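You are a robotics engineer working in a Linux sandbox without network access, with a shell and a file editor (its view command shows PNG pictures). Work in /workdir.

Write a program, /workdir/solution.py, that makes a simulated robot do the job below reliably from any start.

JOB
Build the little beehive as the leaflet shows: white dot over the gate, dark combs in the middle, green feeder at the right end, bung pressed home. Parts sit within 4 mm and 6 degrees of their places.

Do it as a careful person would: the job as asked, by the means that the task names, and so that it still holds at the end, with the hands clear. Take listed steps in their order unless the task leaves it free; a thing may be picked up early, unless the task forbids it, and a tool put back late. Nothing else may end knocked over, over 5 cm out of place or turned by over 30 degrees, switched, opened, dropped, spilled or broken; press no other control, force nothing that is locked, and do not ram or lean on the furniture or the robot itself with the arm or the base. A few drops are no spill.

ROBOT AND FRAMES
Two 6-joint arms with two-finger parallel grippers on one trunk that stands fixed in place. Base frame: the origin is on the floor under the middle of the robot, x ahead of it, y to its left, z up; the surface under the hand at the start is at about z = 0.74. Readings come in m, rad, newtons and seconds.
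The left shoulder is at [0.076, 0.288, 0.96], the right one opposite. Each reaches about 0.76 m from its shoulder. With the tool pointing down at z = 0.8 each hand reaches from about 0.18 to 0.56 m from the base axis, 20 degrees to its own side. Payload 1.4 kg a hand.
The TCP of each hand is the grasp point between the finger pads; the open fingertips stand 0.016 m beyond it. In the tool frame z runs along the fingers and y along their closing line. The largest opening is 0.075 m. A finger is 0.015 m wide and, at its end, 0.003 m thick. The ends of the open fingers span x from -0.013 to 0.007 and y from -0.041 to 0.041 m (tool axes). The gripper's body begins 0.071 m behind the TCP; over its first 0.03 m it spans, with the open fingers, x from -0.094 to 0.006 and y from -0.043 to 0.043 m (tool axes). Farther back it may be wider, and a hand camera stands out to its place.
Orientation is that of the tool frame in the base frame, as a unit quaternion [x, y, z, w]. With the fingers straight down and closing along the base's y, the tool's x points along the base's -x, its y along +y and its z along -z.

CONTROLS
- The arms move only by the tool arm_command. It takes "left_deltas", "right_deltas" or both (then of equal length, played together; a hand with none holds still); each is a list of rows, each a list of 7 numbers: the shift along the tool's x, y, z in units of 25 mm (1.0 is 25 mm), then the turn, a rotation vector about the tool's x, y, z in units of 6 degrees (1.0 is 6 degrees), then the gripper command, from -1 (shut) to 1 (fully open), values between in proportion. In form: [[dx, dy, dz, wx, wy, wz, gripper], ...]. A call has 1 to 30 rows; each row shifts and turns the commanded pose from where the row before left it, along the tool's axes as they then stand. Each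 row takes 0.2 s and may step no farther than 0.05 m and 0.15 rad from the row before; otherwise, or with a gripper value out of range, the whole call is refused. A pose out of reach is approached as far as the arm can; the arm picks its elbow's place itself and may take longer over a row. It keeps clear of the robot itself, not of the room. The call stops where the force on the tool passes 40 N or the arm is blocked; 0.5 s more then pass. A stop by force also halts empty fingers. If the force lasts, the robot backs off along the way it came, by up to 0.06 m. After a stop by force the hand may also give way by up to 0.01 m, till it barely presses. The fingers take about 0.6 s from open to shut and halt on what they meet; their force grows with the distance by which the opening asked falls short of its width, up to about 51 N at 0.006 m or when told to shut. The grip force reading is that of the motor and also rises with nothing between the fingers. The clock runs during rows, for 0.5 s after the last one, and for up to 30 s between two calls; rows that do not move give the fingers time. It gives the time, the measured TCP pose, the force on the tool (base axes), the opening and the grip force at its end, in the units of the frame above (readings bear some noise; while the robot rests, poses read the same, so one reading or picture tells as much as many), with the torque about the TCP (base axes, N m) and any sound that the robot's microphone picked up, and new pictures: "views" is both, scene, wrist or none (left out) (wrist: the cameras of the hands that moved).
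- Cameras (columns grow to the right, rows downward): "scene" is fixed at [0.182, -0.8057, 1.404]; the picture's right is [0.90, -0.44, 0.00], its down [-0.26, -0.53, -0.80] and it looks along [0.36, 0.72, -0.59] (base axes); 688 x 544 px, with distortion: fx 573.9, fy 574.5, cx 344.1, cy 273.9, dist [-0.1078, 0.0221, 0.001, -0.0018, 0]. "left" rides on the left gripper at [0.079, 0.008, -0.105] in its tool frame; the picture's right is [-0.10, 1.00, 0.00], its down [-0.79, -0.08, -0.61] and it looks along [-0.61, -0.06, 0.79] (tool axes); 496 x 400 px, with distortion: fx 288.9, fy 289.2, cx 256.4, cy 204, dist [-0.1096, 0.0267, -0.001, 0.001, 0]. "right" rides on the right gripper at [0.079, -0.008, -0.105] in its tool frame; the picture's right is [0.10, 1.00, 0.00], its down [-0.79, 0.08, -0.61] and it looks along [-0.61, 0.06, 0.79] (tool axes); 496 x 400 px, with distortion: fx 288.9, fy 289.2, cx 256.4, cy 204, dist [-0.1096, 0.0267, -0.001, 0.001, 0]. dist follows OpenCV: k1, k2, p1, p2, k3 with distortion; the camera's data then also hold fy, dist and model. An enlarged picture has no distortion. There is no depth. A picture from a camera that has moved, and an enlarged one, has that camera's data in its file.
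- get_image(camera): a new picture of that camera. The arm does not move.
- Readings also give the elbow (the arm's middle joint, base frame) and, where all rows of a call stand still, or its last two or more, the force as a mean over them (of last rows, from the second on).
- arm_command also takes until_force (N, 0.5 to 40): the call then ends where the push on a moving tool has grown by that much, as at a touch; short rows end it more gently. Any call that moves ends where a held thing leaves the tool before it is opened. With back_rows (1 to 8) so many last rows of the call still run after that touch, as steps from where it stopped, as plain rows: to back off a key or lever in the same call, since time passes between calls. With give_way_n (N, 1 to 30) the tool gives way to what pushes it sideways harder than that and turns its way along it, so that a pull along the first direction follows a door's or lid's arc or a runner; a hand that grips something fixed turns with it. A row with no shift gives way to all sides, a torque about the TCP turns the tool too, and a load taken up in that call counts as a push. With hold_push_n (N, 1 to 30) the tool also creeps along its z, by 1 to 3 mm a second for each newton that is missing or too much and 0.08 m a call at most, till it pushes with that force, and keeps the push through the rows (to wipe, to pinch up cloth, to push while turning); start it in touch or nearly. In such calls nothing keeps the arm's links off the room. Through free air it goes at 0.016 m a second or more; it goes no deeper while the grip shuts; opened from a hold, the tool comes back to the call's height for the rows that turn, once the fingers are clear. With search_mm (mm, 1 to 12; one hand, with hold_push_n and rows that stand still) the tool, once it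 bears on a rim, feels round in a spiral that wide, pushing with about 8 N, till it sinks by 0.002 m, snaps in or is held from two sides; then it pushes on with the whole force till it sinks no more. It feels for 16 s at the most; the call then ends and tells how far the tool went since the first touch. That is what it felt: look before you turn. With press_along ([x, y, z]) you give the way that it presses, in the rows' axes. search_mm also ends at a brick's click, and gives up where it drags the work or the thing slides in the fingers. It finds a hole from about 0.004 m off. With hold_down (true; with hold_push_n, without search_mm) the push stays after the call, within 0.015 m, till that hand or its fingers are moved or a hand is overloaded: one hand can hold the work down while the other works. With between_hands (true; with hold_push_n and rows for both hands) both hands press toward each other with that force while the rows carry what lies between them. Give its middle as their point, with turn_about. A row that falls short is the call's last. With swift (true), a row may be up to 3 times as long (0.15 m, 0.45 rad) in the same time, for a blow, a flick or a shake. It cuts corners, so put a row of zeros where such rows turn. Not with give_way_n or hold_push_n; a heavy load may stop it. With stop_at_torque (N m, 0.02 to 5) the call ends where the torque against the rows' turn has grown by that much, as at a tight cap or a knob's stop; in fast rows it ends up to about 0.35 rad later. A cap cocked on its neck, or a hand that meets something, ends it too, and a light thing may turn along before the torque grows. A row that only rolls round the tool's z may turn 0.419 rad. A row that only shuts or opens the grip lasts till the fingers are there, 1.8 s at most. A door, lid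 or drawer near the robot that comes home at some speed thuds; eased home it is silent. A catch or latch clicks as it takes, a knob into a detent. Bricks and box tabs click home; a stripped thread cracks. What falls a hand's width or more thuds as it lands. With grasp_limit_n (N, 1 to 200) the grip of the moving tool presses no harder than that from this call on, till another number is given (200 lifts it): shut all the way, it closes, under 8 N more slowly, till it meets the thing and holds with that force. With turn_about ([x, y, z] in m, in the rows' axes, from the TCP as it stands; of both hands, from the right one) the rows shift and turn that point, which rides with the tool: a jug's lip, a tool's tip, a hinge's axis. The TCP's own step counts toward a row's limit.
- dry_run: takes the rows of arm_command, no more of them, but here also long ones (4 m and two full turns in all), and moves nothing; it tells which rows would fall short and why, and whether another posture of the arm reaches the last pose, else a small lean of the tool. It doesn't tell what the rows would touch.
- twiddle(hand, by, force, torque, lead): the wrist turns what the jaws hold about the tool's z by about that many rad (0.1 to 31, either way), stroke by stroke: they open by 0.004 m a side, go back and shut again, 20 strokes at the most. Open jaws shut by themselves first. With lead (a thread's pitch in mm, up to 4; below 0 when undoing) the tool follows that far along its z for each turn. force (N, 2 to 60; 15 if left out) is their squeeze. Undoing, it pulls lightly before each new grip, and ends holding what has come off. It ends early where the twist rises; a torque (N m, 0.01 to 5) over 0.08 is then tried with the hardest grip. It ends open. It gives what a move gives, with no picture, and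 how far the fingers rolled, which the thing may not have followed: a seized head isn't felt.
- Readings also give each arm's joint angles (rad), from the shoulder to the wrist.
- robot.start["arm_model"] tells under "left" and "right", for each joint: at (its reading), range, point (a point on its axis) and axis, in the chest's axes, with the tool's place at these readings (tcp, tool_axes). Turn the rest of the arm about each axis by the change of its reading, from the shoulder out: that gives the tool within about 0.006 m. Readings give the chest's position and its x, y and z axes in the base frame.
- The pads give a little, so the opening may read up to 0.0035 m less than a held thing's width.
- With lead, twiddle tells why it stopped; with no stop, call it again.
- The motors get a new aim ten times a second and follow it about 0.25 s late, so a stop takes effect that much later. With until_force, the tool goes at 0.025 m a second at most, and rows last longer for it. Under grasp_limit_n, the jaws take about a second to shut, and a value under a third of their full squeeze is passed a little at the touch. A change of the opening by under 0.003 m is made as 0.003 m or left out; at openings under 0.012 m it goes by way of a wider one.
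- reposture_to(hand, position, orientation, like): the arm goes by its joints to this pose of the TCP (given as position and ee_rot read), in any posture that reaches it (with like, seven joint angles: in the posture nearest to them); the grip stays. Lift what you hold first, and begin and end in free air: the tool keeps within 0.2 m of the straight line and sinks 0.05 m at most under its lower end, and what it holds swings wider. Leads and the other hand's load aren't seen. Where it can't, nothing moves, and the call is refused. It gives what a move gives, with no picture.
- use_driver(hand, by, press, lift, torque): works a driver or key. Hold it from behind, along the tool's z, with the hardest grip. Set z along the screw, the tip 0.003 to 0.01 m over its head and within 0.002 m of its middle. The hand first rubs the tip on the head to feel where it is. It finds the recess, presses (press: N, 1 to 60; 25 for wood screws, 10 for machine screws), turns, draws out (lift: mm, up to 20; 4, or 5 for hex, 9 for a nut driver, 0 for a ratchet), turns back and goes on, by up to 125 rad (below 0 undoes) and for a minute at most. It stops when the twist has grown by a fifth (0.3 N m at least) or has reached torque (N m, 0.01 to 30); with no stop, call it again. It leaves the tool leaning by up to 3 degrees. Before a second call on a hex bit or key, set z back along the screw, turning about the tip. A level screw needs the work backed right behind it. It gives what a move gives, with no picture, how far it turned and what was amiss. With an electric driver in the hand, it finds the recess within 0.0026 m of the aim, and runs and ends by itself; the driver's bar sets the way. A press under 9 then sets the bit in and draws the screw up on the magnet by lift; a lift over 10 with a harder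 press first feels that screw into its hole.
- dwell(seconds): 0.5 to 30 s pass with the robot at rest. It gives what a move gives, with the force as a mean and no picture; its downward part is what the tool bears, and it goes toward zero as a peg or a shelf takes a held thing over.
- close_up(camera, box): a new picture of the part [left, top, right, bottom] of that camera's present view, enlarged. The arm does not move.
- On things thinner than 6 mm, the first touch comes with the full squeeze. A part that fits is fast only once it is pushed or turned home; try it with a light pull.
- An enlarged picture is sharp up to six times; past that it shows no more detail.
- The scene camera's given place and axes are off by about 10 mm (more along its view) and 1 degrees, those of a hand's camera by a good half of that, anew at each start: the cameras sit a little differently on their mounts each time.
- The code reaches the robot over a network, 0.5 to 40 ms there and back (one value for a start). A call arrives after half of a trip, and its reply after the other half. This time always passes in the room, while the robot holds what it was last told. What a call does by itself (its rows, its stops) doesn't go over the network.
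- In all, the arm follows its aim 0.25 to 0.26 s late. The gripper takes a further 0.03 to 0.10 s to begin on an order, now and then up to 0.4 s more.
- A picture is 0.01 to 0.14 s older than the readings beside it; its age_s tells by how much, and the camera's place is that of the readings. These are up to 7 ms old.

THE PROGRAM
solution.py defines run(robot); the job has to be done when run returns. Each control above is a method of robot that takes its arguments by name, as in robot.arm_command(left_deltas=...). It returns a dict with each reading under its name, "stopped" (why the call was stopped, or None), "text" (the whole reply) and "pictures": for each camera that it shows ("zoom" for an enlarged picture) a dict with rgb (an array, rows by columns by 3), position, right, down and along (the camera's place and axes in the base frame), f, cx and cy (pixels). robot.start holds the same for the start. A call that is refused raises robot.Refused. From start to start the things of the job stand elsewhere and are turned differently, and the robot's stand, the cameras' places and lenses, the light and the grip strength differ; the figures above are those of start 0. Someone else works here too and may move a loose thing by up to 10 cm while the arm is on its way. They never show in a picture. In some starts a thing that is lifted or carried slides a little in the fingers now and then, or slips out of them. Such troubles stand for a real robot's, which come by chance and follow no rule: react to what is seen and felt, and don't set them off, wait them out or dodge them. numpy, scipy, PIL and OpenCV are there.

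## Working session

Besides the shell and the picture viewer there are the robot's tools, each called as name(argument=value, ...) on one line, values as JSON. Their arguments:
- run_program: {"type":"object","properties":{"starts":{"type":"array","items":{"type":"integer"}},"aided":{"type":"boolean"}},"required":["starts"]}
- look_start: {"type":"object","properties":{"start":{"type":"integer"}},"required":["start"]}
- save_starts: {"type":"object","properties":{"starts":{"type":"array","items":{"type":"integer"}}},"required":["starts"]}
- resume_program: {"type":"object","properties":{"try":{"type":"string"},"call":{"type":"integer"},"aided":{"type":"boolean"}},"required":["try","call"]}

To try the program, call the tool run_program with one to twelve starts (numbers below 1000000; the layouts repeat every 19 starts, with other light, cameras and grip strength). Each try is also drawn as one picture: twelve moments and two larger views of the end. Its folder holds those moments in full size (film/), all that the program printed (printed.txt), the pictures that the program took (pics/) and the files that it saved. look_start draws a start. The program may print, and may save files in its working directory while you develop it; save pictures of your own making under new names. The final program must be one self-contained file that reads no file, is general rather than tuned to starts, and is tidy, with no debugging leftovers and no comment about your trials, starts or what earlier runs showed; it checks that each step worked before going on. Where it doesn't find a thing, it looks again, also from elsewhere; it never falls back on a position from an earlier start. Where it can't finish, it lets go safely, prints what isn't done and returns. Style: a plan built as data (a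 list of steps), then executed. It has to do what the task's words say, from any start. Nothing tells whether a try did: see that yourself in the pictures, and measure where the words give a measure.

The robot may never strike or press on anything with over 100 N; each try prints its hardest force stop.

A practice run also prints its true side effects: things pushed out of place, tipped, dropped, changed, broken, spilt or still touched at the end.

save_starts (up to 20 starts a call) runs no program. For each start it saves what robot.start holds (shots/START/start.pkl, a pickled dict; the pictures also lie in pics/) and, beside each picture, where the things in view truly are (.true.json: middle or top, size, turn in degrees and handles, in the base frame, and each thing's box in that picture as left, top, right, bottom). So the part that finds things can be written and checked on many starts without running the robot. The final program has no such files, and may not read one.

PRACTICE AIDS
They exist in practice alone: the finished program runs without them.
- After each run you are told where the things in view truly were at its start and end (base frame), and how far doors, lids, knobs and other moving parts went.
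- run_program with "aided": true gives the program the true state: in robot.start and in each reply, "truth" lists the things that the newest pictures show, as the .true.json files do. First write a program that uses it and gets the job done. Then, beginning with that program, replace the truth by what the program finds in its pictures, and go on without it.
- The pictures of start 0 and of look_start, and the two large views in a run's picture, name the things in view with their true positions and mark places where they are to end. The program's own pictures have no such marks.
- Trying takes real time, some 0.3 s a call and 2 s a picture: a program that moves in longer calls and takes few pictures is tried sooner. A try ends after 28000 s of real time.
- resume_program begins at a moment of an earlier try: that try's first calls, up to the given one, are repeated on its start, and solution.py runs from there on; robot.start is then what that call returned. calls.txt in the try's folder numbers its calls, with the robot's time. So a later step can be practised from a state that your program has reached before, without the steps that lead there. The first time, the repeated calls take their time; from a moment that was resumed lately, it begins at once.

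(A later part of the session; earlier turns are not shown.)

```bash
cd /workdir/dev; cat s2_shape.py; cat s5_find.py; cat fake.py; cat st.py; cat t32.py; cat t33.py; cat t34.py
```

```text
from s1_kin import *  #dev
from scipy.spatial import ConvexHull

# ---------------------------------------------------------------- solid models (mm)

TABLE_Z = 0.74
RACK_SLOTS = 41 * (np.arange(6) - 2.5)
ANY, TABLE, PINE, BLUE, YELLOW, RED, GREEN, DARK, TEAK, WHITE, BLACK, WAX, CORK, BAR = range(14)


def block(x, y, z, stuff):
    return np.array([[i, j, k] for i in x for j in y for k in z], float), stuff


def prism(axis, span, outline, stuff):
    """A convex outline in the other two axes, drawn out along the given one."""
    return np.array([np.insert(np.array(p, float), axis, s) for s in span for p in outline]), stuff


def circle(radius, n=24):
    a = 2 * math.pi * np.arange(n + 1) / n
    return radius * np.c_[np.cos(a), np.sin(a)]


def mirrored(solids, axis):
    flip = np.where(np.arange(3) == axis, -1.0, 1.0)
    return solids + [(v * flip, stuff) for v, stuff in solids]


class Shape:
    """A union of convex solids: can be hit by rays, and knows points along its edges."""

    def __init__(self, solids, spacing=0.0015):
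        self.verts = np.vstack([v for v, _ in solids]) / 1000
        planes, owner, edges, first = [], [], [], 0
        for index, (v, _) in enumerate(solids):
            v = v / 1000
            faces = ConvexHull(v).equations
            faces = faces[np.unique(np.round(faces, 5) + 0.0, axis=0, return_index=True)[1]]
            on = np.abs(v @ faces[:, :3].T + faces[:, 3]) < 1e-7
            for i, j in zip(*np.nonzero(np.triu(on.astype(int) @ on.T.astype(int), 1) >= 2)):
                a, b = np.nonzero(on[i] & on[j])[0][:2]
                edges.append((first + i, first + j, len(owner) + a, len(owner) + b))
            planes.append(faces)
            owner += [index] * len(faces)
            first += len(v)
        self.planes, self.owner = np.vstack(planes), np.array(owner)
        self.starts = np.nonzero(np.diff(self.owner, prepend=-1))[0]
        self.stuff = np.array([stuff for _, stuff in solids])
        self.lo, self.hi = self.verts.min(0), self.verts.max(0)
        self.centre, self.radius = (self.lo + self.hi) / 2, np.linalg.norm(self.hi - self.lo) / 2
        self.corners = block(*zip(self.lo, self.hi), ANY)[0]
        self.edges = np.array(edges)
        start = self.verts[self.edges[:, 0]]
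        along = self.verts[self.edges[:, 1]] - start
        count = np.maximum(1, (np.linalg.norm(along, axis=1) / spacing).astype(int))
        edge = np.repeat(np.arange(len(edges)), count)
        part = np.concatenate([(np.arange(n) + 0.5) / n for n in count])
        points = start[edge] + part[:, None] * along[edge]
        normals = self.planes[self.edges[edge, 2:], :3]
        keep = self.depth(points + 5e-5 * normals.sum(1)) > 0
        self.edge, self.part, self.points = edge[keep], part[keep], points[keep]
        self.normals, self.tangent = normals[keep], unit(along)[self.edge]
        turn = np.abs(unit(along) @ unit(along).T)
        joined = np.linalg.norm(self.verts[self.edges[:, :2]][:, None, :, None] - self.verts[self.edges[:, :2]][:, None], axis=-1) < 1e-6
        curved = (joined.any((2, 3)) & (turn > 0.93) & (turn < 0.995)).any(1)
        self.to_end = (np.minimum(part, 1 - part) * np.linalg.norm(along, axis=1)[edge] + curved[edge])[keep]
        self.spacing = spacing

    def depth(self, P):
        """Roughly the distance of points from the shape; negative inside."""
        d = P @ self.planes[:, :3].T + self.planes[:, 3]
        return np.maximum.reduceat(d, self.starts, axis=1).min(1)

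    def hit(self, origin, rays):
        """Distance along each ray and the index of the face that it meets first."""
        a = (self.planes[:, :3] @ origin + self.planes[:, 3]).astype(np.float32)
        b = (rays @ self.planes[:, :3].T).astype(np.float32)
        t = -a / np.where(np.abs(b) < 1e-9, 1e-9, b)
        entering = np.where(b <= -1e-9, t, -9.0)
        enter = np.maximum.reduceat(entering, self.starts, axis=1)
        leave = np.minimum.reduceat(np.where(b > -1e-9, t, 9.0), self.starts, axis=1)
        enter[(enter > leave) | (enter < 0)] = np.inf
        solid = enter.argmin(1)
        face = np.where(self.owner == solid[:, None], entering, -99.0).argmax(1)
        return enter[np.arange(len(rays)), solid], face


def floor_shape():
    side = prism(1, (-33, 67), [(119.4, 16), (130.2, 16), (130.2, 28), (122.4, 28), (119.4, 23)], PINE)
    back = prism(0, (-90, 90), [(91.3, 16), (102, 16), (102, 28), (94.3, 28), (91.3, 23)], PINE)
    post = [block((36.2, 43.6), (-78.5, -57.5), (16, 36), PINE)]
    for s in (-1, 1):
        cheek = [(4.7, 16), (10.5, 16), (10.5, 36), (6.2, 36), (4.7, 34)]
        post.append(prism(0, (24.2, 36.2), [(-68 + s * y, z) for y, z in cheek], PINE))
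    return Shape([block((-131, 131), (-103, 103), (0, 16), PINE), back] + mirrored([side] + post, 0))


def box_shape():
    walls = [block((-104, 104), (67, 73), (0, 110), BLUE), block((-104, 104), (-73, -67), (10, 110), BLUE)]
    walls += mirrored([block((104, 118), (-73, 73), (0, 110), BLUE), block((24.5, 104), (-73, -67), (0, 10), BLUE)], 0)
    teeth = [prism(1, (59, 67), [(x - 7.4, 97), (x + 7.4, 97), (x + 7.4, 107), (x + 4.5, 110), (x - 4.5, 110),
                                 (x - 7.4, 107)], PINE) for x in range(-68, 69, 34)]
    teeth += mirrored([prism(1, (59, 67), [(94.6, 97), (104, 97), (104, 110), (97.5, 110), (94.6, 107)], PINE)], 0)
    ledges = [block((-104, 104), (59, 67), (0, 97), PINE), block((-104, 104), (-67, -59), (10, 97), PINE)]
    dot = prism(1, (-73.3, -72), circle(20.3)[:-1] + [0, 65.4], WHITE)
    return Shape(walls + ledges + mirrored(teeth, 1) + [dot])


def frame_shape(wood, half):
    bars = [block((-9, 9), (-66, 66), (85, 97), wood), block((-7, 7), (-48, 48), (0, 7), wood)]
    return Shape(bars + mirrored([block((-7, 7), (48, 55), (0, 85), wood)], 1)
                 + [block((-half, half), (-48, 48), (7, 85), WAX)])


def any_frame_shape():
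    return Shape([block((-9, 9), (-66, 66), (85, 97), BAR), block((-7, 7), (-55, 55), (0, 85), ANY)])


def feeder_shape():
    return Shape([block((-9, 9), (-66, 66), (85, 97), GREEN), block((-9.7, 9.7), (-54.7, 54.7), (0.5, 72), GREEN)]
                 + mirrored([block((-7, 7), (48, 55), (72, 85), GREEN)], 1))


def crown_shape():
    outer, inner = circle(26.2), circle(18)
    collar = [prism(2, (8, 24), [outer[k], outer[k + 1], inner[k + 1], inner[k]], PINE) for k in range(24)]
    return Shape([block((-118, 118), (-73, 73), (0, 8), PINE), prism(2, (7, 8.1), inner[:-1], ANY)] + collar)


def roof_shape():
    return Shape([block((-130.3, 130.3), (-85.3, 85.3), (0.2, 64.8), YELLOW), block((-48.7, 48.7), (-10.2, 10.2), (64, 89.7), DARK)])


def bung_shape():
    return Shape([prism(2, (0, 14), circle(16)[:-1], CORK), prism(2, (14, 30), circle(19)[:-1], DARK)], 0.001)


def gate_shape():
    return Shape([block((-35, 35), (-4, 4), (10, 38), RED)] + mirrored([block((12, 35), (-4, 4), (0, 10), RED)], 0), 0.001)


def holder_shape():
    return Shape([block((-40, 40), (-22, 22), (0, 6), TEAK)] + mirrored([block((-40, 40), (5.5, 22), (6, 16), TEAK)], 1))


def rack_shape():
    rail = [block((-125, 125), (58.5, 70), (70, 94), TEAK)]
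    rail += [block((max(x - 10, -125), min(x + 10, 125)), (58.5, 70), (94, 98), TEAK) for x in range(-123, 124, 41)]
    return Shape(mirrored([block((125, 133), (-70, 70), (0, 96), TEAK)], 0) + mirrored(rail, 1))


def finger_shape(sign):
    cuts = [(16, -5.2, 6.9, 0, 2.8), (-12.3, -25.9, 8.3, 0, 6.6), (-49.7, -64.5, 8.9, 3.7, 21.6), (-66, -80, 9, 4.5, 23)]
    rings = [block((x0, x1), (sign * y0, sign * y1), (z,), BLACK)[0] for z, x0, x1, y0, y1 in cuts]
    shape = Shape([(np.vstack(rings[k:k + 2]), BLACK) for k in range(3)], 0.001)
    shape.to_end[shape.points[:, 2] < -0.056] = 0.0  # the roots of the two fingers differ, so their edges are not sought
    return shape


def palm_shape(camera):
    """The gripper's body and motor, and the camera on its stalk."""
    cube = apply(camera, block((-12.5, 12.5), (-12.5, 12.5), (-25, -0.5), BLACK)[0] / 1000) * 1000
    ends = [block((x,), (y - 6, y + 6), (z - 6, z + 6), BLACK)[0] for x, y, z in ((-16, 0, -114), cube.mean(0))]
    motor = prism(2, (-200, -90), circle(31, 8)[:-1] + [-44, 0], BLACK)
    return Shape([block((-94, 6), (-43, 43), (-92, -64), BLACK), block((-100, -72), (-22, 22), (-118, -92), BLACK),
                  motor, (np.vstack(ends), BLACK), (cube, BLACK)], 0.012)


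def link_shape(length, half, nose):
    return Shape([block((-half - nose, half), (-half, half), (-half, 1000 * length + half), ANY)], 0.04)


def leaflet_shape():
    board = prism(0, (-210, 210), [(-96.5, 0), (-93, 0), (55, 263), (52, 265)], WHITE)
    return Shape([board, block((-210, 210), (-90, 96.5), (0, 2), ANY)], 0.003)
from s4_arm import *  #dev

# ---------------------------------------------------------------- searching pictures by colour

# Lit and shaded looks of each material beside the table: log(red/green), log(blue/green), log(green), and their spreads.
LOOKS = np.array([
    (TABLE, 0, 0, -0.03, 0.05, 0.06, 0.25), (TABLE, -0.03, 0.02, -0.5, 0.06, 0.07, 0.25),
    (PINE, -0.03, -0.07, 0.46, 0.06, 0.07, 0.14), (PINE, 0.04, -0.2, 0, 0.06, 0.07, 0.3),
    (CORK, 0.08, -0.22, -0.2, 0.08, 0.08, 0.4), (BLUE, -0.6, 0.5, -0.05, 0.13, 0.13, 0.6),
    (YELLOW, -0.06, -0.43, 0.5, 0.07, 0.1, 0.2), (YELLOW, 0.03, -0.65, 0.05, 0.08, 0.12, 0.35),
    (RED, 1.05, 0.05, -1, 0.25, 0.15, 0.5), (GREEN, -0.79, -0.25, 0.29, 0.15, 0.12, 0.3),
    (GREEN, -0.6, -0.3, -0.7, 0.2, 0.15, 0.7), (DARK, 0.22, -0.03, -0.66, 0.08, 0.08, 0.25),
    (DARK, 0.26, -0.18, -1.5, 0.15, 0.15, 0.45), (TEAK, 0.28, -0.2, -0.3, 0.09, 0.07, 0.35),
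    (WHITE, -0.14, 0.19, 0.5, 0.07, 0.08, 0.28), (WAX, 0.12, -0.56, -0.6, 0.1, 0.15, 0.55),
    (ANY, -0.32, 0.19, -0.2, 0.06, 0.05, 0.5)])
MIDDLE, REACH = np.array([0.64, 0.05]), np.array([0.4, 0.66])  # the area in which things may stand


def pixels(lo, hi, step):
    return np.stack(np.meshgrid(np.arange(lo[0], hi[0], step), np.arange(lo[1], hi[1], step)), -1)


def on_table(eye, rays):
    return eye + rays * ((TABLE_Z - eye[2]) / np.minimum(rays[:, 2:], -0.02))


class Colours:
    """Which material each pixel of a view shows, and where the known things leave that unexplained."""
    STEP = 2

    def __init__(self, view, clutter):
        self.view, self.eye = view, view.camera.T[:3, 3]
        uv = pixels((0, 0), view.size, self.STEP)
        self.size, self.uv = uv.shape[:2], uv.reshape(-1, 2)
        rays, colour = view.rays(self.uv), view.soft[::self.STEP, ::self.STEP].reshape(-1, 3)
        hidden = cast(self.eye, rays, clutter)[0].reshape(self.size).astype(np.float32)
        self.hidden = cv2.erode(hidden, np.ones((5, 5))).ravel()
        xy = on_table(self.eye, rays)[:, :2]
        bare = (np.abs(xy - MIDDLE) < REACH - 0.1).all(1) & np.isinf(self.hidden) & (suits(tones(colour), TABLE) > 0.6)
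        c = np.log(colour + 12) - np.log((np.median(colour[bare], 0) if bare.sum() > 300 else [138, 120, 97]) + np.array(12))
        c = np.c_[c[:, 0] - c[:, 1], c[:, 2] - c[:, 1], c[:, 1]]
        like = np.zeros((BAR + 1, len(c)), np.float32)
        for stuff, *look in LOOKS:
            like[int(stuff)] = np.maximum(like[int(stuff)], np.exp(-0.5 * (((c - look[:3]) / look[3:]) ** 2).sum(1)))
        self.like = like / (like.max(0) + 0.02)
        self.like[BAR] = self.like[[PINE, GREEN, DARK]].max(0)
        self.like[ANY] = 0.4
        top = cv2.erode((self.like[TABLE] > 0.8).reshape(self.size).astype(np.uint8), np.ones((4, 4))).ravel() > 0
        top &= (np.abs(xy - MIDDLE) < REACH + 0.08).all(1)
        self.rim = ConvexHull(np.r_[xy[top], MIDDLE + 0.05 * np.eye(3, 2)]).equations

    def explain(self, known):
        """Counts what the known bodies cover as explained, but for where their colours are wrong."""
        self.eye = self.view.camera.T[:3, 3]
        t, stuff, _, _ = cast(self.eye, self.view.rays(self.uv), known)
        self.near = np.minimum(t + 0.01, self.hidden)
        self.gain = self.like - np.maximum(self.like[stuff, np.arange(len(t))], 0.4)
        self.gain[ANY], self.gain[TABLE] = 0.0, 0.6 * np.where(np.isinf(t), self.gain[TABLE], 0.0)

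    def lookup(self, P):
        """The pixels of points (..., 3), and whether they are in sight."""
        uv, z = self.view.project(P)
        cell = np.clip(np.rint(uv / self.STEP).astype(int), 0, np.array(self.size[::-1]) - 1)
        index = cell[..., 1] * self.size[1] + cell[..., 0]
        return index, self.view.inside(uv, 0) & (z > 0.02) & (np.linalg.norm(P - self.eye, axis=-1) < self.near[index])

    def rate(self, P, stuff):
        """For points (..., n, 3): how much better their materials suit the picture than what is known."""
        index, seen = self.lookup(P)
        return self.gain[stuff, index] * seen

    def template(self, group, T):
        """Points that the view would show of a body with its riders at a pose, and of the table round them.

        Gives the points, their materials and the area that each stands for.
        """
        group[0].T = T
        corners = np.vstack([apply(body.T, body.shape.corners) for body in group])
        axes = np.linalg.svd([corners.mean(0) - self.eye])[2]
        Q = (corners - self.eye) @ axes.T
        lo, hi = (Q[:, 1:] / Q[:, :1]).min(0), (Q[:, 1:] / Q[:, :1]).max(0)
        step = math.sqrt(np.prod(hi - lo)) / 22
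        grid = pixels(lo - 3 * step, hi + 3 * step, step)
        rays = unit(np.insert(grid.reshape(-1, 2), 0, 1.0, axis=1) @ axes) * np.sign(Q[0, 0])
        t, stuff, _, who = cast(self.eye, rays, group)
        near = cv2.dilate((who >= 0).reshape(grid.shape[:2]).astype(np.uint8), np.ones((5, 5))).ravel() > 0
        P = np.where((who >= 0)[:, None], self.eye + np.minimum(t, 9)[:, None] * rays, on_table(self.eye, rays))
        return P[near], np.where(who >= 0, stuff, TABLE)[near], (step * Q[:, 0].mean()) ** 2

    def score(self, group):
        """The mean gain over what is in sight of a body and its riders, and the share that is in sight."""
        P, stuff, _ = self.template(group, group[0].T)
        seen = self.lookup(P[stuff > TABLE])[1]
        return self.rate(P, stuff).sum() / max(seen.sum(), 1), seen.sum() / max(len(seen), 1)

    def candidates(self, group, rest, turns, centre, reach, count=3):
        """The likeliest poses, with their gains, of a body that stands as `rest` does within reach of a point."""
        step = max(0.008, group[0].shape.radius / 9)
        grid = np.pad(pixels(centre - reach, centre + reach, step).reshape(-1, 2), ((0, 0), (0, 1)))
        uv, z = self.view.project(grid + TABLE_Z * UP)
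        beyond = (grid[:, :2] @ self.rim[:, :2].T + self.rim[:, 2]).max(1)
        grid = grid[self.view.inside(uv, 0) & (z > 0.05) & (beyond < 5 * step)]
        if not len(grid):
            return []

        def gains(at, yaw, shifts, most):
            P, stuff, area = self.template(group, flat(*at, yaw) @ rest)
            few = np.random.default_rng(0).permutation(len(P))[:most]
            return area * len(P) * self.rate(P[few] + shifts[:, None], stuff[few]).mean(1)

        yaws = np.arange(0, 2 * math.pi / turns - 0.01, math.radians(20))
        rough, tiles = np.zeros((len(yaws), len(grid))), (grid - grid.min(0)) // (0.28, 0.45, 1) @ (1, 10, 0)
        for tile in tiles == np.unique(tiles)[:, None]:
            middle = grid[tile].mean(0)
            rough[:, tile] = [gains(middle, yaw, grid[tile] - middle, 170) for yaw in yaws]
        found, near = [], np.pad(pixels((-2, -2), (2.1, 2.1), 0.5).reshape(-1, 2), ((0, 0), (0, 1))) * step
        for _ in range(count):
            k, peak = np.unravel_index(rough.argmax(), rough.shape)
            if rough[k, peak] <= 0:
                break
            rough[:, np.linalg.norm(grid - grid[peak], axis=1) < 4 * step] = 0
            turned = yaws[k] + np.radians([-16, -8, 0, 8, 16])
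            fine = np.array([gains(grid[peak], yaw, near, 600) for yaw in turned])
            k, best = np.unravel_index(fine.argmax(), fine.shape)
            found.append((fine.max(), flat(*(grid[peak] + near[best]), turned[k]) @ rest))
        return sorted(found, key=lambda option: -option[0])
# kinematic stand-in: no pictures, friction dead band
from lab import *
from dv import start
import sys
class Ref(Exception): pass
class Fake:
    Refused=Ref
    def __init__(s,st):
        s.start=st; s.q={h:joints_of(h,st[h+'_joint angles']) for h in SIDE}; s.cmd={h:fk(h,s.q[h]) for h in SIDE}; s.gap={h:.075 for h in SIDE}; s.t=0; s.cell=None
    def arm_command(s,**k):
        for h in SIDE:
            a=s.cell.arms[h]
            for row in k.get(h+'_deltas',[]):
                assert np.linalg.norm(row[:3])<=2 and np.linalg.norm(row[3:6])*math.radians(6)<=.15
                s.cmd[h]=s.cmd[h]@nudge(np.r_[np.array(row[:3])*.025,np.array(row[3:6])*math.radians(6)]); aim=ik(h,s.cmd[h])[0]
                if a.held: aim=aim-a.effort(s.q[h],(a.servo.x[30]>0)*a.held.kind.weight*UP)
                f=np.array([5,17,15,12,10,11])/1e3; s.q[h]=np.clip(s.q[h],aim-f,aim+f); s.t+=.2
                s.gap[h]=(row[6]+1)/2*.075 if row[6]>-1 else s.cell.width
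        r={'stopped':None,'time_s':s.t,'heard':'snap' if s.cell.pressing else ''}
        for h in SIDE:
            q=s.q[h]; g=-SIDE[h]; T=fk(h,q)
            r.update({h+'_joint angles':[g*q[0],q[1],0,q[2],q[3],g*q[4]+math.pi/2,g*q[5]],h+'_position':T[:3,3],h+'_ee_rot':Rotation.from_matrix(T[:3,:3]).as_quat(),h+'_finger_gap':s.gap[h]})
        return r
class Blind(Lab):
    pressing=False; width=0
    def look(s,*a,**k): pass
    def keep(s): pass
    def close_on(s,arm,part,g,G): s.width=part.kind.width[g]; super().close_on(arm,part,g,G)
    def press_home(s,part): s.pressing=True; super().press_home(part); s.pressing=False
    def seat(s,part,step,support,place): super().seat(part,step,support,place); part.local=place
    def add(c,name,T,parent=None):
        p=c.expect(name); c.lost.remove(p); c.parts.append(p); p.parent=parent; p.T=T; p.sureness=np.inf
def make(n):
    st,T=start(n); f=Fake(st); c=f.cell=Blind(f); c.f=open(f'/tmp/fake{n}.txt','w'); c.snaps=[]
    for t in sorted(T,key=lambda t:t['name'] not in('frame rack','gate block')):
        if t['name'] in NM and t['name']!='leaflet':
            k=NM[t['name']]; c.add(k,flat(*t['centre'][:2],t['foot_top_z'][0],math.radians(t['yaw'])),c.part('rack') if k in('comb','foundation','feeder') else c.part('gate block') if k=='gate' else None)
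    c.add('leaflet',pickle.load(open('/tmp/leaf.pkl','rb'))[n])
    return c
if __name__=='__main__':
  import os; os.chdir('/tmp')
  for n in eval(sys.argv[1]):
    t=time.time()
    try:
        c=make(n)
        c.build(); c.finish()
        print(n,'ok',[s.name for s in c.steps if not c.done(s)],c.tap.n,round(time.time()-t),flush=True)
    except Exception: print(n,traceback.format_exc()[-900:])
# per part: calls, aims, dips, mishaps
import sys,glob,re
for d in sorted(sum([glob.glob('/workdir/runs/'+a+'*') for a in sys.argv[1:]],[])):
    rows=[]; o=''
    for l in open(d+'/log.txt',errors='ignore'):
        m=re.match(r'\[(\d+) (\d+)s \d+\] (\S+) ?(.*)',l)
        if not m:
            if 'Error' in l: o+=' '+l.strip()
            continue
        n,t,tag,rest=m.groups()
        if tag=='ROUTE': rows.append([rest[:4],int(n),0,0,'',re.sub(r'\[[^]]*\]|\([^)]*\)| [\d.]+$','',rest.split(') ',1)[1]).strip()])
        elif rows and tag=='aimed': rows[-1][2]+=1
        elif rows and tag=='dipped': rows[-1][3]+=1
        elif rows and tag=='MISHAP': rows[-1][4]+=' !'+rest[:60]
        elif tag=='END': o+=f' END {n} calls {t}s '+rest
    print(d.split('/')[-1],o); print('   ','; '.join(f'{r[1]} {r[0]} {r[5]} a{r[2]}d{r[3]}{r[4]}' for r in rows))
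from fake import *
import os; os.chdir('/tmp')
for n in eval(sys.argv[1]):
    c=make(n); c.planner.map_table(); t=time.time(); c.choose_site(); print(n,fm(c.site),round(c.planner.best,1),c.planner.detail,round(time.time()-t),flush=True)
from fake import *
import os; os.chdir('/tmp')
for n in eval(sys.argv[1]):
    c=make(n); c.planner.map_table(); b=c.part('bung'); was=fm(b.T); b.T=flat(.36,.62,.74,0); c.steps=[s for s in c.steps if s.name!='bung']; t=time.time(); c.choose_site(); print(n,was,fm(c.site),round(c.planner.best,1),c.planner.detail,round(time.time()-t),flush=True)
from fake import *
import os; os.chdir('/tmp')
def top(c,extra=()):
    im=np.full((560,700,3),255,np.uint8); px=lambda p:(int(350-p[1]*500),int(560-p[0]*500))
    for k,(T,sh,col) in enumerate([(p.T,p.shape,(0,0,0)) for p in c.parts]+list(extra)):
        P=apply(T,sh.corners)[:,:2]; P=P[ConvexHull(P,qhull_options='QJ').vertices]; cv2.polylines(im,[np.array([px(p) for p in P])],True,col,1)
    for p in c.parts:
        if p.parent is None: cv2.putText(im,p.name[:5],px(p.T[:2,3]+[0,.03]),0,.4,(0,0,200))
    for h in SIDE: cv2.circle(im,px(shoulder(h)),5,(200,0,0),-1); cv2.circle(im,px(shoulder(h)),325,(200,200,200),1)
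    return im
if __name__=='__main__':
    from sheet import sheet
    ims=[]
    for n in eval(sys.argv[1]):
        c=make(n); ims.append((n,top(c)))
    sheet(ims,'/tmp/s.png',3,560)
```

```bash
cd /workdir/dev; cat s3_see.py
```

```text
from s2_shape import *  #dev

# ---------------------------------------------------------------- pictures


class Body:
    """Something with a pose (a part, a piece of the robot, a camera), riding on its parent if it has one."""

    def __init__(self, name, shape=None, local=None, parent=None):
        self.name, self.shape, self.local, self.parent = name, shape, local, parent

    @property
    def T(self):
        return self.local if self.parent is None else self.parent.T @ self.local

    @T.setter
    def T(self, T):
        self.local = T if self.parent is None else inv(self.parent.T) @ T

    def attach(self, parent):
        T = self.T
        self.parent = parent
        self.T = T

    def line(self):
        return [self] + ([] if self.parent is None else self.parent.line())

    def link(self):
        """How the pose follows from the body's share of the filter's state."""
        return np.eye(6)

    def correct(self, change, found):
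        self.local = self.local @ nudge(change) if found is None else found


class View:
    """One picture, and the camera that took it."""

    def __init__(self, picture, camera):
        self.camera = camera
        self.rgb = np.ascontiguousarray(picture["rgb"][..., :3])
        self.size = np.array(self.rgb.shape[1::-1])
        self.f = np.array([picture["f"], picture.get("fy", picture["f"])])
        self.c = np.array([picture["cx"], picture["cy"]])
        self.dist = np.array(picture.get("dist", np.zeros(5)), float)
        self.soft = cv2.GaussianBlur(self.rgb.astype(np.float32), (0, 0), 0.7)

    def project(self, P):
        """Pixels and depths of points in the room."""
        Q = apply(inv(self.camera.T), P)
        z = np.maximum(Q[..., 2], 1e-3)
        x, y = np.clip(Q[..., 0] / z, -9, 9), np.clip(Q[..., 1] / z, -9, 9)
        k1, k2, p1, p2 = self.dist[:4]
        r = x * x + y * y
        k = 1 + k1 * r + k2 * r * r
        u = x * k + 2 * p1 * x * y + p2 * (r + 2 * x * x)
        v = y * k + 2 * p2 * x * y + p1 * (r + 2 * y * y)
        return np.stack([u, v], -1) * self.f + self.c, Q[..., 2]

    def rays(self, uv):
        xy = (np.asarray(uv, float) - self.c) / self.f
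        xy = cv2.undistortPoints(xy.reshape(-1, 1, 2), np.eye(3), self.dist).reshape(-1, 2)
        return unit(np.c_[xy, np.ones(len(xy))]) @ self.camera.T[:3, :3].T

    def inside(self, uv, border=2):
        return ((uv >= border) & (uv <= self.size - 1 - border)).all(-1)


# Per material: bounds of log(red/green), log(blue/green) and the brightest channel; usual brightness.
PALETTE = {
    ANY: (-9, 9, -9, 9, 0, 255, 130), TABLE: (0.02, 0.28, -0.32, -0.06, 25, 225, 130),
    PINE: (0.0, 0.34, -0.58, -0.16, 45, 255, 200), BLUE: (-0.65, -0.22, 0.10, 0.5, 20, 255, 170),
    YELLOW: (0.0, 0.32, -1.2, -0.45, 40, 255, 180), RED: (0.7, 1.8, -0.35, 0.15, 40, 255, 100),
    GREEN: (-0.85, -0.2, -0.7, -0.15, 5, 230, 125), DARK: (0.2, 0.62, -0.55, -0.08, 5, 135, 60),
    TEAK: (0.28, 0.62, -0.52, -0.26, 30, 220, 115), WHITE: (-0.08, 0.08, -0.08, 0.08, 110, 255, 250),
    BLACK: (-0.16, 0.08, -0.1, 0.18, 0, 115, 50), WAX: (0.03, 0.45, -1.05, -0.42, 15, 255, 140),
    CORK: (0.1, 0.45, -0.7, -0.25, 30, 230, 130), BAR: (-0.85, 0.62, -0.7, -0.08, 5, 255, 130)}
BOUNDS = np.array([PALETTE[k][:6] for k in range(len(PALETTE))], np.float32)
ALBEDO = np.array([PALETTE[k][6] for k in range(len(PALETTE))], np.float32)


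def tones(colour):
    c = np.log(colour + 12)
    return c[..., 0] - c[..., 1], c[..., 2] - c[..., 1], colour.max(-1)


def suits(tone, stuff):
    """How well colours suit a material, from 0 to 1."""
    bounds, off = BOUNDS[stuff], 0.0
    for k, slack in enumerate((0.07, 0.07, 25.0)):
        off = off + (np.maximum(np.maximum(bounds[..., 2 * k] - tone[k], tone[k] - bounds[..., 2 * k + 1]), 0) / slack) ** 2
    return np.exp(-off)


def sample(image, uv):
    """Bilinear lookup at pixels of shape (n, m, 2)."""
    uv = uv.astype(np.float32)
    return cv2.remap(image, uv[..., 0], uv[..., 1], cv2.INTER_LINEAR, borderMode=cv2.BORDER_REPLICATE)


def cast(origin, rays, bodies, own=None):
    """Distance, material, normal and body of what each ray meets first; ties go to `own`."""
    n = len(rays)
    best, stuff, normal, who = np.full(n, np.inf), np.full(n, ANY), np.tile(UP, (n, 1)), np.full(n, -1)
    for index, body in enumerate(bodies):
        shape, R = body.shape, body.T[:3, :3]
        o, d = (origin - body.T[:3, 3]) @ R, rays @ R
        with np.errstate(divide="ignore", invalid="ignore"):
            a, b = (shape.lo - 1e-4 - o) / d, (shape.hi + 1e-4 - o) / d
        near = np.nonzero(np.maximum(np.minimum(a, b).max(1), 0) < np.maximum(a, b).min(1))[0]
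        if len(near):
            t, face = shape.hit(o, d[near])
            t = t + (0.0 if own is None or body is own else 0.003)
            first = t < best[near]
            near, face = near[first], face[first]
            best[near], stuff[near], who[near] = t[first], shape.stuff[shape.owner[face]], index
            normal[near] = shape.planes[face, :3] @ R.T
    return best, stuff, normal, who


class Edges:
    """Points on the edges of a body that a view should show, with what lies on either side."""

    def __init__(self, view, body, bodies, pitch=6.0, most=450):
        self.view, self.body = view, body
        shape, R, eye = body.shape, body.T[:3, :3], view.camera.T[:3, 3]
        P = apply(body.T, shape.points)
        facing = np.einsum("nij,nj->ni", shape.normals, (eye - P) @ R) > 0
        smooth = (shape.normals[:, 0] * shape.normals[:, 1]).sum(1) > 0.9
        uv, z = view.project(P)
        i = np.nonzero(facing.any(1) & ~(smooth & facing.all(1)) & (z > 0.02) & view.inside(uv, 4))[0]
        step = view.project(P[i] + 1e-4 * shape.tangent[i] @ R.T)[0] - uv[i]
        pixels = np.linalg.norm(step, axis=1) * 1e4
        density = np.minimum(pixels * shape.spacing / pitch, 1.0) * (shape.to_end[i] * pixels > 1.5)
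        density *= min(1.0, 2.0 * most / max(density.sum(), 1))
        chosen = np.diff(np.floor(np.cumsum(density) + 0.5), prepend=0) > 0
        i, tangent = i[chosen], unit(step[chosen])
        normal = np.c_[tangent[:, 1], -tangent[:, 0]]
        ray = P[i] - eye
        reach = np.linalg.norm(ray, axis=1)
        aside = 4e-5 * unit(np.cross(shape.tangent[i] @ R.T, ray))
        aside *= np.sign(((view.project(P[i] + aside)[0] - uv[i]) * normal).sum(1))[:, None]
        t, stuff, face, who = (a.reshape(2, len(i), *a.shape[1:]) for a in
                               cast(eye, unit(np.vstack([ray - aside, ray + aside])), bodies, body))
        on = np.abs(t - reach) < 0.0008
        real = (stuff[0] != stuff[1]) | ((face[0] * face[1]).sum(1) < 0.9) | ~on.all(0)
        seen = on.any(0) & (t.min(0) > reach - 0.0008) & real
        self.index, self.normal, self.uv = i[seen], normal[seen], uv[i[seen]]
        self.points = shape.points[self.index]
        self.stuff, self.face, self.outward = stuff[:, seen], face[:, seen], (1.0 * on[0] - on[1])[seen]
        self.length = (shape.spacing / density[chosen])[seen]
        self.count = len(self.index)

    def match(self, span, keep=5):
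        """Finds the likeliest picture edges along each point's normal."""
        view = self.view
        s = np.arange(-span - 3, span + 4)
        line = self.uv[:, None] + s[None, :, None] * self.normal[:, None]
        along = 1.5 * np.c_[-self.normal[:, 1], self.normal[:, 0]][:, None]
        colour = (sample(view.soft, line - along) + sample(view.soft, line) + sample(view.soft, line + along)) / 3
        slope = np.linalg.norm(colour[:, 2:] - colour[:, :-2], axis=2)
        before, middle, after = slope[:, 1:-3], slope[:, 2:-2], slope[:, 3:-1]
        behind, ahead = (colour[:, :-6] + colour[:, 1:-5]) / 2, (colour[:, 6:] + colour[:, 5:-1]) / 2
        contrast = middle / (np.linalg.norm(colour[:, 3:-3], axis=2) + 40)
        score = contrast ** 2 / (contrast ** 2 + 0.05 ** 2)
        score *= (middle >= before) & (middle > after) & view.inside(line[:, 3:-3], 1)
        score *= self.likeness(behind, ahead)
        place = s[3:-3] + 0.5 * (before - after) / np.minimum(before - 2 * middle + after, -1e-6)
        order = np.argsort(-score, axis=1)[:, :keep]
        self.score = np.take_along_axis(score, order, 1)
        self.place = np.where(self.score > 0, np.take_along_axis(place, order, 1), 0.0)
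        self.lit = colour[:, span:span + 7].max((1, 2)) > 45

    def likeness(self, behind, ahead):
        """How well the colours on the two sides suit what should lie there."""
        sides = (tones(behind), tones(ahead))
        own = [suits(sides[k], self.stuff[k][:, None]) for k in (0, 1)]
        result = np.ones(behind.shape[:2])
        for k in (0, 1):
            other = self.stuff[1 - k]
            same = suits(sides[k], other[:, None]) * (~np.isin(other, (ANY, PINE, TABLE)))[:, None]
            result *= np.where((self.stuff[k] == ANY)[:, None], 1 - 0.8 * same, 0.12 + 0.88 * own[k])
        light = np.log(ALBEDO[self.stuff] * (0.7 + 0.3 * np.clip(self.face[..., 2], 0, 1)))
        expected = np.where((self.stuff == ANY).any(0), 0.0, light[1] - light[0])[:, None]
        wrong = (np.abs(expected) > 0.22) & (expected * (ahead.sum(2) - behind.sum(2)) < 0)
        return result * np.where(wrong, 0.15, 1.0)

    def offsets(self):
        """How far each point has moved along its normal since it was matched."""
        uv = self.view.project(apply(self.body.T, self.points))[0]
        return ((uv - self.uv) * self.normal).sum(1)

    def pull(self, sigma):
        """Miss of each point in pixels and its weight, blending the candidates within sigma."""
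        miss = self.place - self.offsets()[:, None]
        w = self.score * np.exp(-0.5 * (miss / sigma) ** 2)
        total = w.sum(1)
        return (w * miss).sum(1) / (total + 1e-9), total / (total + 0.15)

    def gradient(self):
        """Pixels along the normal per metre that each point moves in the room, and the points."""
        P = apply(self.body.T, self.points)
        uv = self.view.project(P[:, None] + 1e-5 * np.vstack([np.zeros(3), np.eye(3)]))[0]
        return ((uv[:, 1:] - uv[:, :1]) * self.normal[:, None]).sum(2) * 1e5, P


def spread(mm, deg):
    """Covariance of a pose in its own axes, from standard deviations."""
    return np.diag(np.r_[np.broadcast_to(mm, 3) / 1000, np.radians(np.broadcast_to(deg, 3))] ** 2)


class Fit:
    """Moves free bodies till the edges of the shown ones lie on the edges in the pictures."""

    def __init__(self, views, shown, bodies, free, cov):
        self.views, self.shown, self.bodies, self.free = views, shown, bodies, free
        self.start = [body.local.copy() for body in free]
        self.root = np.linalg.cholesky(cov + 1e-12 * np.eye(len(cov)))
        self.u, self.H, self.edges = np.zeros(len(cov)), np.eye(len(cov)), []

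    def place(self, u):
        """Sets the free bodies to a deviation from their start, counted in standard deviations."""
        self.u = u
        for body, start, d in zip(self.free, self.start, (self.root @ u).reshape(-1, 6)):
            body.local = start @ nudge(d)

    def collect(self, share, least, most):
        """Matches edges anew, searching that share of the doubt about each body's place in each picture."""
        self.edges = []
        for view in self.views:
            for body in self.shown:
                edges = Edges(view, body, self.bodies)
                if edges.count >= 3:
                    edges.A, edges.scale = self.slopes(edges)
                    doubt = np.percentile(np.linalg.norm(edges.A, axis=1), 75)
                    edges.span = int(max(least, share * min(2.6 * doubt, most)))
                    edges.match(edges.span)
                    self.edges.append(edges)

    def slopes(self, edges):
        """Pixels along each normal per standard deviation of the free bodies, and per metre."""
        g, P = edges.gradient()
        J = np.zeros((edges.count, 6 * len(self.free)))
        riding, looking = edges.body.line(), edges.view.camera.line()
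        for k, body in enumerate(self.free):
            sign = (body in riding) - (body in looking)
            if sign:
                T = body.T
                J[:, 6 * k:6 * k + 6] = sign * np.c_[g @ T[:3, :3], np.cross(P - T[:3, 3], g) @ T[:3, :3]]
        return J @ self.root, np.linalg.norm(g, axis=1)

    def vote(self, rng):
        """Tries many places within the doubt and goes to the one that explains the most edges."""
        A, place, score = (np.vstack([getattr(e, name) for e in self.edges]) for name in ("A", "place", "score"))
        span = np.concatenate([np.full(e.count, e.span) for e in self.edges])
        weight = np.concatenate([np.where(e.stuff[0] != e.stuff[1], 1.0, 0.5) for e in self.edges])
        pick = rng.permutation(len(A))[:500]
        A, place, score, span, weight = A[pick], place[pick], score[pick], span[pick], weight[pick]
        _, size, ways = np.linalg.svd(A, full_matrices=False)
        ways, size = ways[size > 8][:14], size[size > 8][:14]
        if not len(ways):
            return
        A = A @ ways.T

        def rate(U, sigma):
            miss = (place - (U @ A.T)[..., None]).astype(np.float32)
            w = score * np.exp(-0.5 * (miss / sigma[:, None]) ** 2)
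            return w.max(2) @ weight - 0.7 * (U * U).sum(1), miss, w

        U = rng.normal(size=(900, len(ways))) * np.linspace(0, 1.4, 900)[:, None]
        U *= np.minimum(1.0, 0.4 * np.linalg.norm(span) / size)
        U = U[np.argsort(-rate(U, np.maximum(2.0, 0.15 * span))[0])[:30]]
        for share in (0.25, 0.2, 0.15, 0.12, 0.09, 0.07, 0.05, 0.03):
            sigma = np.maximum(1.5, share * span)
            _, miss, w = rate(U, sigma)
            total = w.sum(2)
            miss, w = (w * miss).sum(2) / (total + 1e-9), total / (total + 0.15) * weight / sigma ** 2
            H = (A.T * w[:, None]) @ A + np.eye(len(ways))
            U = U + np.linalg.solve(H, ((w * miss) @ A - U)[..., None])[..., 0]
        self.place(U[rate(U, np.full(len(A), 1.5))[0].argmax()] @ ways)

    def step(self, share):
        """One Gauss-Newton step; candidates count within that share of the searched span.

        Blur and rounded edges let each body look a little swollen or shrunk, which is fitted too.
        """
        H, b = np.eye(len(self.u)), -self.u
        for edges in self.edges:
            sigma = max(1.0, share * edges.span)
            miss, w = edges.pull(sigma)
            w = w * np.minimum(1.0, edges.length / 0.012) / (0.7 * sigma ** 2 + (0.0004 * edges.scale) ** 2)
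            swell = edges.outward * np.hypot(0.12, 0.00015 * edges.scale)
            shared, total = edges.A.T @ (w * swell), 1 + w @ swell ** 2
            H = H + edges.A.T @ (edges.A * w[:, None]) - np.outer(shared, shared) / total
            b = b + edges.A.T @ (w * miss) - shared * (w * swell @ miss) / total
        self.H = H
        self.place(self.u + np.linalg.solve(H, b))

    def run(self, span):
        self.collect(1.0, 5, span)
        if self.edges:
            self.vote(np.random.default_rng(0))
            for share, least, shares in ((0.25, 5, (0.4, 0.3, 0.2, 0.15)), (0.0, 4, (0.3, 0.2, 0.2, 0.2))):
                self.collect(share, least, span)
                for each in shares:
                    self.step(each)
        return self

    def undo(self):
        self.place(0 * self.u)

    def quality(self, body=None, creases=False):
        """The share of the expected outline that was found, and how many points were expected.

        Then the same share for just those edges that tell of the direction in which it is least.
        """
        found, expected = np.zeros((2, 3, 3))
        for edges in self.edges:
            if body in (None, edges.body):
                near = np.abs(edges.place - edges.offsets()[:, None]) < 1.2 + 0.0005 * edges.scale[:, None]
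                across = unit(edges.gradient()[0]) * (((edges.stuff[0] != edges.stuff[1]) | creases) & edges.lit)[:, None]
                found += across.T * np.minimum(1.0, 2 * (edges.score * near).max(1)) @ across
                expected += across.T @ across
        least = np.linalg.eigvals(np.linalg.solve(expected + 4 * np.eye(3), found + 4 * np.eye(3))).real.min()
        return np.trace(found) / max(np.trace(expected), 1.0), round(np.trace(expected)), least


class Belief:
    """A Kalman filter over all that is only roughly known: parts, cameras and the errors of the arms."""

    def __init__(self):
        self.P, self.slots = np.zeros((0, 0)), {}

    def reset(self, body, cov):
        if body not in self.slots:
            self.slots[body] = slice(len(self.P), len(self.P) + len(cov))
            self.P = np.pad(self.P, (0, len(cov)))
        self.fade(body, np.zeros(len(cov)), cov)

    def fade(self, body, keep, cov):
        """Keeps a share of each of a body's errors and adds new doubt."""
        s = self.slots[body]
        self.P[s] *= np.reshape(keep, (-1, 1))
        self.P[:, s] *= keep
        self.P[s, s] += cov

    def links(self, bodies):
        """How the poses of these bodies follow from the filter's state."""
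        G = np.zeros((6 * len(bodies), len(self.P)))
        for k, body in enumerate(bodies):
            G[6 * k:6 * k + 6, self.slots[body]] = body.link()
        return G

    def fit(self, views, shown, bodies, span=56):
        involved = [b for body in shown + [view.camera for view in views] for b in body.line()]
        free = [body for body in self.slots if body in involved]
        G = self.links(free)
        return Fit(views, shown, bodies, free, G @ self.P @ G.T).run(span)

    def absorb(self, fit):
        found = [body.local for body in fit.free]
        fit_u = fit.u
        fit.undo()
        K = np.linalg.solve(fit.root, self.links(fit.free) @ self.P).T
        change = K @ fit_u
        self.P = self.P - K @ (np.eye(len(fit_u)) - np.linalg.inv(fit.H)) @ K.T
        self.P = (self.P + self.P.T) / 2
        for body, s in self.slots.items():
            body.correct(change[s], found[fit.free.index(body)] if body in fit.free else None)
        fit.u = fit_u

    def doubt(self, body, other):
        """Standard deviations of a body's pose as seen from another, in its own axes."""
        free = [b for b in self.slots if (b in body.line()) != (b in other.line())]
        J = np.hstack([(1 if b in body.line() else -1) * adjoint(inv(body.T) @ b.T) for b in free]) @ self.links(free)
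        return np.sqrt(np.diag(J @ self.P @ J.T))
```

```bash
cd /workdir/dev; export OMP_NUM_THREADS=1 OPENBLAS_NUM_THREADS=1; python3 t34.py "[16,3,17]"; cat ed.py; cat build.py; cat lg.sh; ls ../shots; python3 st.py 019 020
```

```text
def rep(f,a,b,n=1):
    s=open(f).read(); assert s.count(a)==n,(f,s.count(a),a[:70]); open(f,'w').write(s.replace(a,b))
import re,sys
HEAD='''"""Builds the beehive: floor, gate, box, combs, foundations, feeder, crown board, bung and roof.

The parts are found by their colours and then tracked by fitting solid models to the edges in the pictures,
which also tells how far off the readings of the soft arms are. The plan is the list in leaflet_steps().
"""
import contextlib
import itertools
import math

import cv2
import numpy as np
from scipy.optimize import linear_sum_assignment
from scipy.spatial import ConvexHull
from scipy.spatial.transform import Rotation
'''
out=HEAD
for f in 's1_kin s2_shape s3_see s4_arm s5_find s6_plan s7_cell s8_job'.split():
    L=[l for l in open(f'/workdir/dev/{f}.py').read().split('\n') if not l.endswith('#dev') and not re.match(r'(import|from) ',l)]
    out+='\n\n'+'\n'.join(L).strip('\n')+'\n'
out=re.sub(r'\n{3,}(    )',r'\n\n\1',out)
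out=re.sub(r'\n{4,}','\n\n\n',out).replace('reply = self.reply =','reply =')
compile(out,'solution.py','exec')
open(sys.argv[1] if len(sys.argv)>1 else '/workdir/solution.py','w').write(out)
print(out.count('\n'),'lines')
#!/bin/bash
# usage: lg.sh run [from] [to]  -- short log
f=$(ls -d /workdir/runs/$1* | head -1)/log.txt
awk -v a=${2:-0} -v b=${3:-99999} '{n=substr($1,2)+0; if(n>=a && n<=b) print}' $f | grep -v "^\[[0-9 s]*\]   o" | grep -v "candidate\|tried\|sides\|best of\|^ \[\|] frames\| down \| pressed \| gap \|REPLY .'stop" | cut -c1-150
0
1
10
11
12
13
14
15
16
17
18
2
3
4
5
6
7
8
9
019_start42  END 679 calls 1098s []
    512 roof r62~40=l45> a0d0 !the fingers did not get to the roof; 529 roof r62~-50=l45> a0d0 !the fingers did not get to the roof; 542 roof r54~50=l54> a5d6; 637 roof l54> a3d2
020_start44  END 573 calls 1021s []
    27 floo l25> a0d0; 48 gate l35> a1d1; 79 box  l45> a1d1; 109 comb r54> a3d5; 153 comb r54> a3d5; 195 foun r62> a2d2; 231 foun r54> a2d3; 265 foun r45> a2d2; 297 feed r45> a2d2; 329 crow l45> a0d0 !the crown board is not where it was; 341 crow l45> a1d1; 366 crow l45> a1d1; 393 bung l45> a2d1; 435 roof r45~15=l70> a2d2; 495 roof l70> a2d2; 527 roof l70> a2d2
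020_start46  END 218 calls 430s ['box', 'comb', 'comb', 'foundation', 'foundation', 'foundation', 'feeder', 'crown board', 'bung', 'roof']
    27 floo l35>l35> a0d0; 48 floo l35> a0d0; 66 gate r35> a3d2; 120 box  l62> a1d1; 149 comb r45> a5d3 !out of reach; 218 comb NONE a0d0 !the comb is out of reach; 218 comb NONE a0d0 !the comb is out of reach; 218 comb NONE a0d0 !the comb is out of reach; 218 comb NONE a0d0 !the comb is out of reach; 218 comb NONE a0d0 !the comb is out of reach; 218 comb NONE a0d0 !the comb is out of reach; 218 comb NONE a0d0 !the comb is out of reach; 218 comb NONE a0d0 !the comb is out of reach; 218 comb NONE a0d0 !the comb is out of reach; 218 comb NONE a0d0 !the comb is out of reach; 218 comb NONE a0d0 !the comb is out of reach
020_start51  END 832 calls 1484s ['box', 'crown board', 'bung', 'roof']
    28 floo l35> a0d0 !the fingers did not get to the floor; 42 floo r25> a0d0; 65 gate r12> a6d12 !the gate does not go in; 123 gate > a4d8; 157 box  l62> a0d0 !stopped in row 8 (left hand): the arm was blocked; the comma; 173 box  > a1d1; 191 comb r35> a7d5; 285 comb r35> a4d3; 330 foun r54> a4d4; 397 foun r45> a7d5 !the foundation is not where it was; 491 foun r45> a3d2 !the foundation is not where it was; 552 foun r45> a2d2; 586 foun r35> a2d2; 624 feed r25> a2d3; 658 crow l45> a3d4; 712 box  r25> a0d0 !the fingers did not get to the box; 727 box  r25> a0d0 !the fingers did not get to the box; 737 box  r25> a0d0 !the fingers did not get to the box; 748 box  r35> a0d0 !the fingers did not get to the box; 758 box  r12> a0d0 !the fingers did not get to the box; 768 box  r45> a0d0 !the fingers did not get to the box; 778 box  l45> a0d0 !the fingers did not get to the box; 792 box  r35> a0d0 !the fingers did not get to the box; 806 box  r45> a0d0 !the fingers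 did not get to the box; 816 box  l62> a0d0 !the fingers did not get to the box
020_start55  END 615 calls 1084s []
    25 floo r35s>r35s> a0d0; 40 floo l35s>r45> a0d0; 60 floo r54> a0d0; 83 gate l45> a1d1; 113 box  l45> a0d0 !stopped in row 10 (left hand): the held thing left the tool;; 130 box  l62> a0d0 !stopped in row 7 (left hand): the held thing left the tool; ; 143 box  l35> a1d2; 170 comb r45> a3d3; 218 comb r45> a5d4; 277 foun r54> a6d5; 350 foun r54> a4d2; 393 foun r45> a2d3; 427 feed r45> a2d3; 464 crow l54> a1d1; 491 bung r45> a2d2; 537 roof r70~-28=l70> a0d0 !the fingers did not get to the roof; 549 roof r54~-40=l70> a3d2
```

View /tmp/s.png

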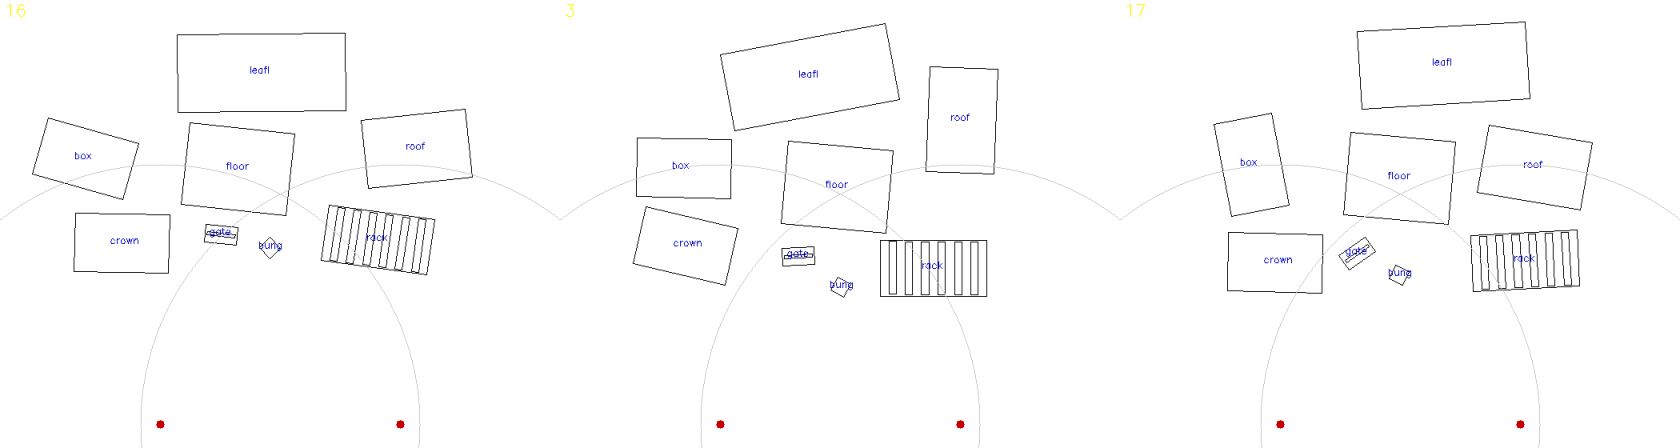

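```bash
cd /workdir/dev; export OMP_NUM_THREADS=1 OPENBLAS_NUM_THREADS=1; (python3 t32.py "[16,3,17,8]" > /tmp/a.txt &  python3 t33.py "[16,3,17,8]" > /tmp/b.txt; wait); cat /tmp/a.txt /tmp/b.txt; cat ../runs/020_start55/printed.txt | tail -20; ls ../runs/020_start55 | grep -v "jpg\|pkl"
```

```text
16 (652,10,740,-116) 145.8 [ 2.1 12.6 22.2  2.7 10.2  2.1 10.2  3.1  2.1  4.1 60.8 13.6] 19
3 (651,8,740,133) 51.7 [12.6  4.4  5.1  2.4  2.4  2.3  1.9  1.5  1.4  2.9  1.5 13.2] 23
17 (624,-19,740,-42) 54.1 [14.8  1.   1.8  1.7  1.8  1.3  1.4  2.1  2.3  4.4  1.4 20.1] 21
8 (615,-20,740,-43) 39.9 [ 6.   0.9  2.4  1.4  1.7  1.3  1.3  2.8  5.   2.8  1.4 12.9] 19
16 (500,25,740,134) (643,23,740,-118) 74.1 [ 1.3  4.  22.2  2.7 10.1  2.  10.1  4.   2.1  2.9 12.6] 17
3 (402,-2,740,-118) (651,8,740,133) 50.2 [12.6  4.4  5.1  2.4  2.4  2.3  1.9  1.5  1.4  2.9 13.2] 21
17 (432,2,740,-114) (587,-50,740,-57) 46.4 [13.9  0.9  1.8  1.   1.1  1.   1.   1.5  1.5  2.5 20.1] 20
8 (478,-85,740,69) (615,-20,740,-43) 38.5 [ 6.   0.9  2.4  1.4  1.7  1.3  1.3  2.8  5.   2.8 12.9] 17
The beehive is built.
calls.txt
film
film.png
log.txt
pics
printed.txt
solution.py
```

```bash
cd /workdir/runs; for d in 017* 018* 019* 020*; do echo $d; awk '/ROUTE/{p=$5} / left /{print "  ",p,$0}' $d/log.txt | grep -i "roof\|crown\|box" | cut -c1-130; done
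```

```text
017_start42
018_start42
019_start42
   roof [637 1039s 277] left [ 9.  -0.  -0.7 -0.1  0.1 -0.6] | err [-10.7   0.   -0.7] t0
   roof [677 1086s 338] left [ 2.4  1.1 -0.2 -0.2 -0.  -0.3] | err [-0.5  0.2 -0.2] t0
020_start44
   box [109 238s 273] left [ 0.2  0.5 -0.3  0.  -0.  -0.1] | err [-0.1  0.4 -0.7] t0
   crown [366 686s 754] left [-2.  -2.4  0.4 -0.  -0.  -0.1] | err [ 0.4 -0.2  0.4] t0
   crown [393 718s 802] left [-1.2 -0.1  0.  -0.   0.  -0.6] | err [-0.9 -0.4  0. ] t0
   roof [495 910s 1034] left [ 2.8 -0.4 -0.7  0.1 -0.1 -0.2] | err [-0.1  0.2 -0.7] t0
   roof [527 950s 1086] left [ 2.9 -1.3 -0.6  0.  -0.1 -0.1] | err [ 0.2  0.2 -0.6] t0
   roof [561 993s 1137] left [ 2.7 -1.3 -0.1 -0.1 -0.1 -0.5] | err [ 0.8 -1.  -0.1] t0
020_start46
   box [149 309s 326] left [ 0.5  0.3 -0.7 -0.   0.1 -0.1] | err [ 0.4  0.5 -1. ] t0
020_start51
   box [191 378s 391] left [ 1.  -0.   0.2  0.1  0.  -0.1] | err [ 0.4 -0.2 -0.1] t0
   crown [712 1206s 1343] left [ 1.  -6.   0.9 -1.3 -0.8  0.9] | err [ 2.6 -1.1  0.7] t0
020_start55
   box [125 279s 283] MISHAP stopped in row 10 (left hand): the held thing left the tool; the commanded pose is now the measured o
   box [138 311s 307] MISHAP stopped in row 7 (left hand): the held thing left the tool; the commanded pose is now the measured on
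   box [170 367s 363] left [-0.1  0.2 -0.2  0.1  0.  -0.2] | err [ 0.6  0.3 -0.5] t0
   crown [491 861s 952] left [-1.  -0.2  0.1 -0.  -0.   0.1] | err [-0.2 -0.4  0.1] t0
   roof [613 1070s 1167] left [-1.7 -0.8 -0.8  0.2  0.2 -0.4] | err [-0.4  0.3 -0.8] t0
```

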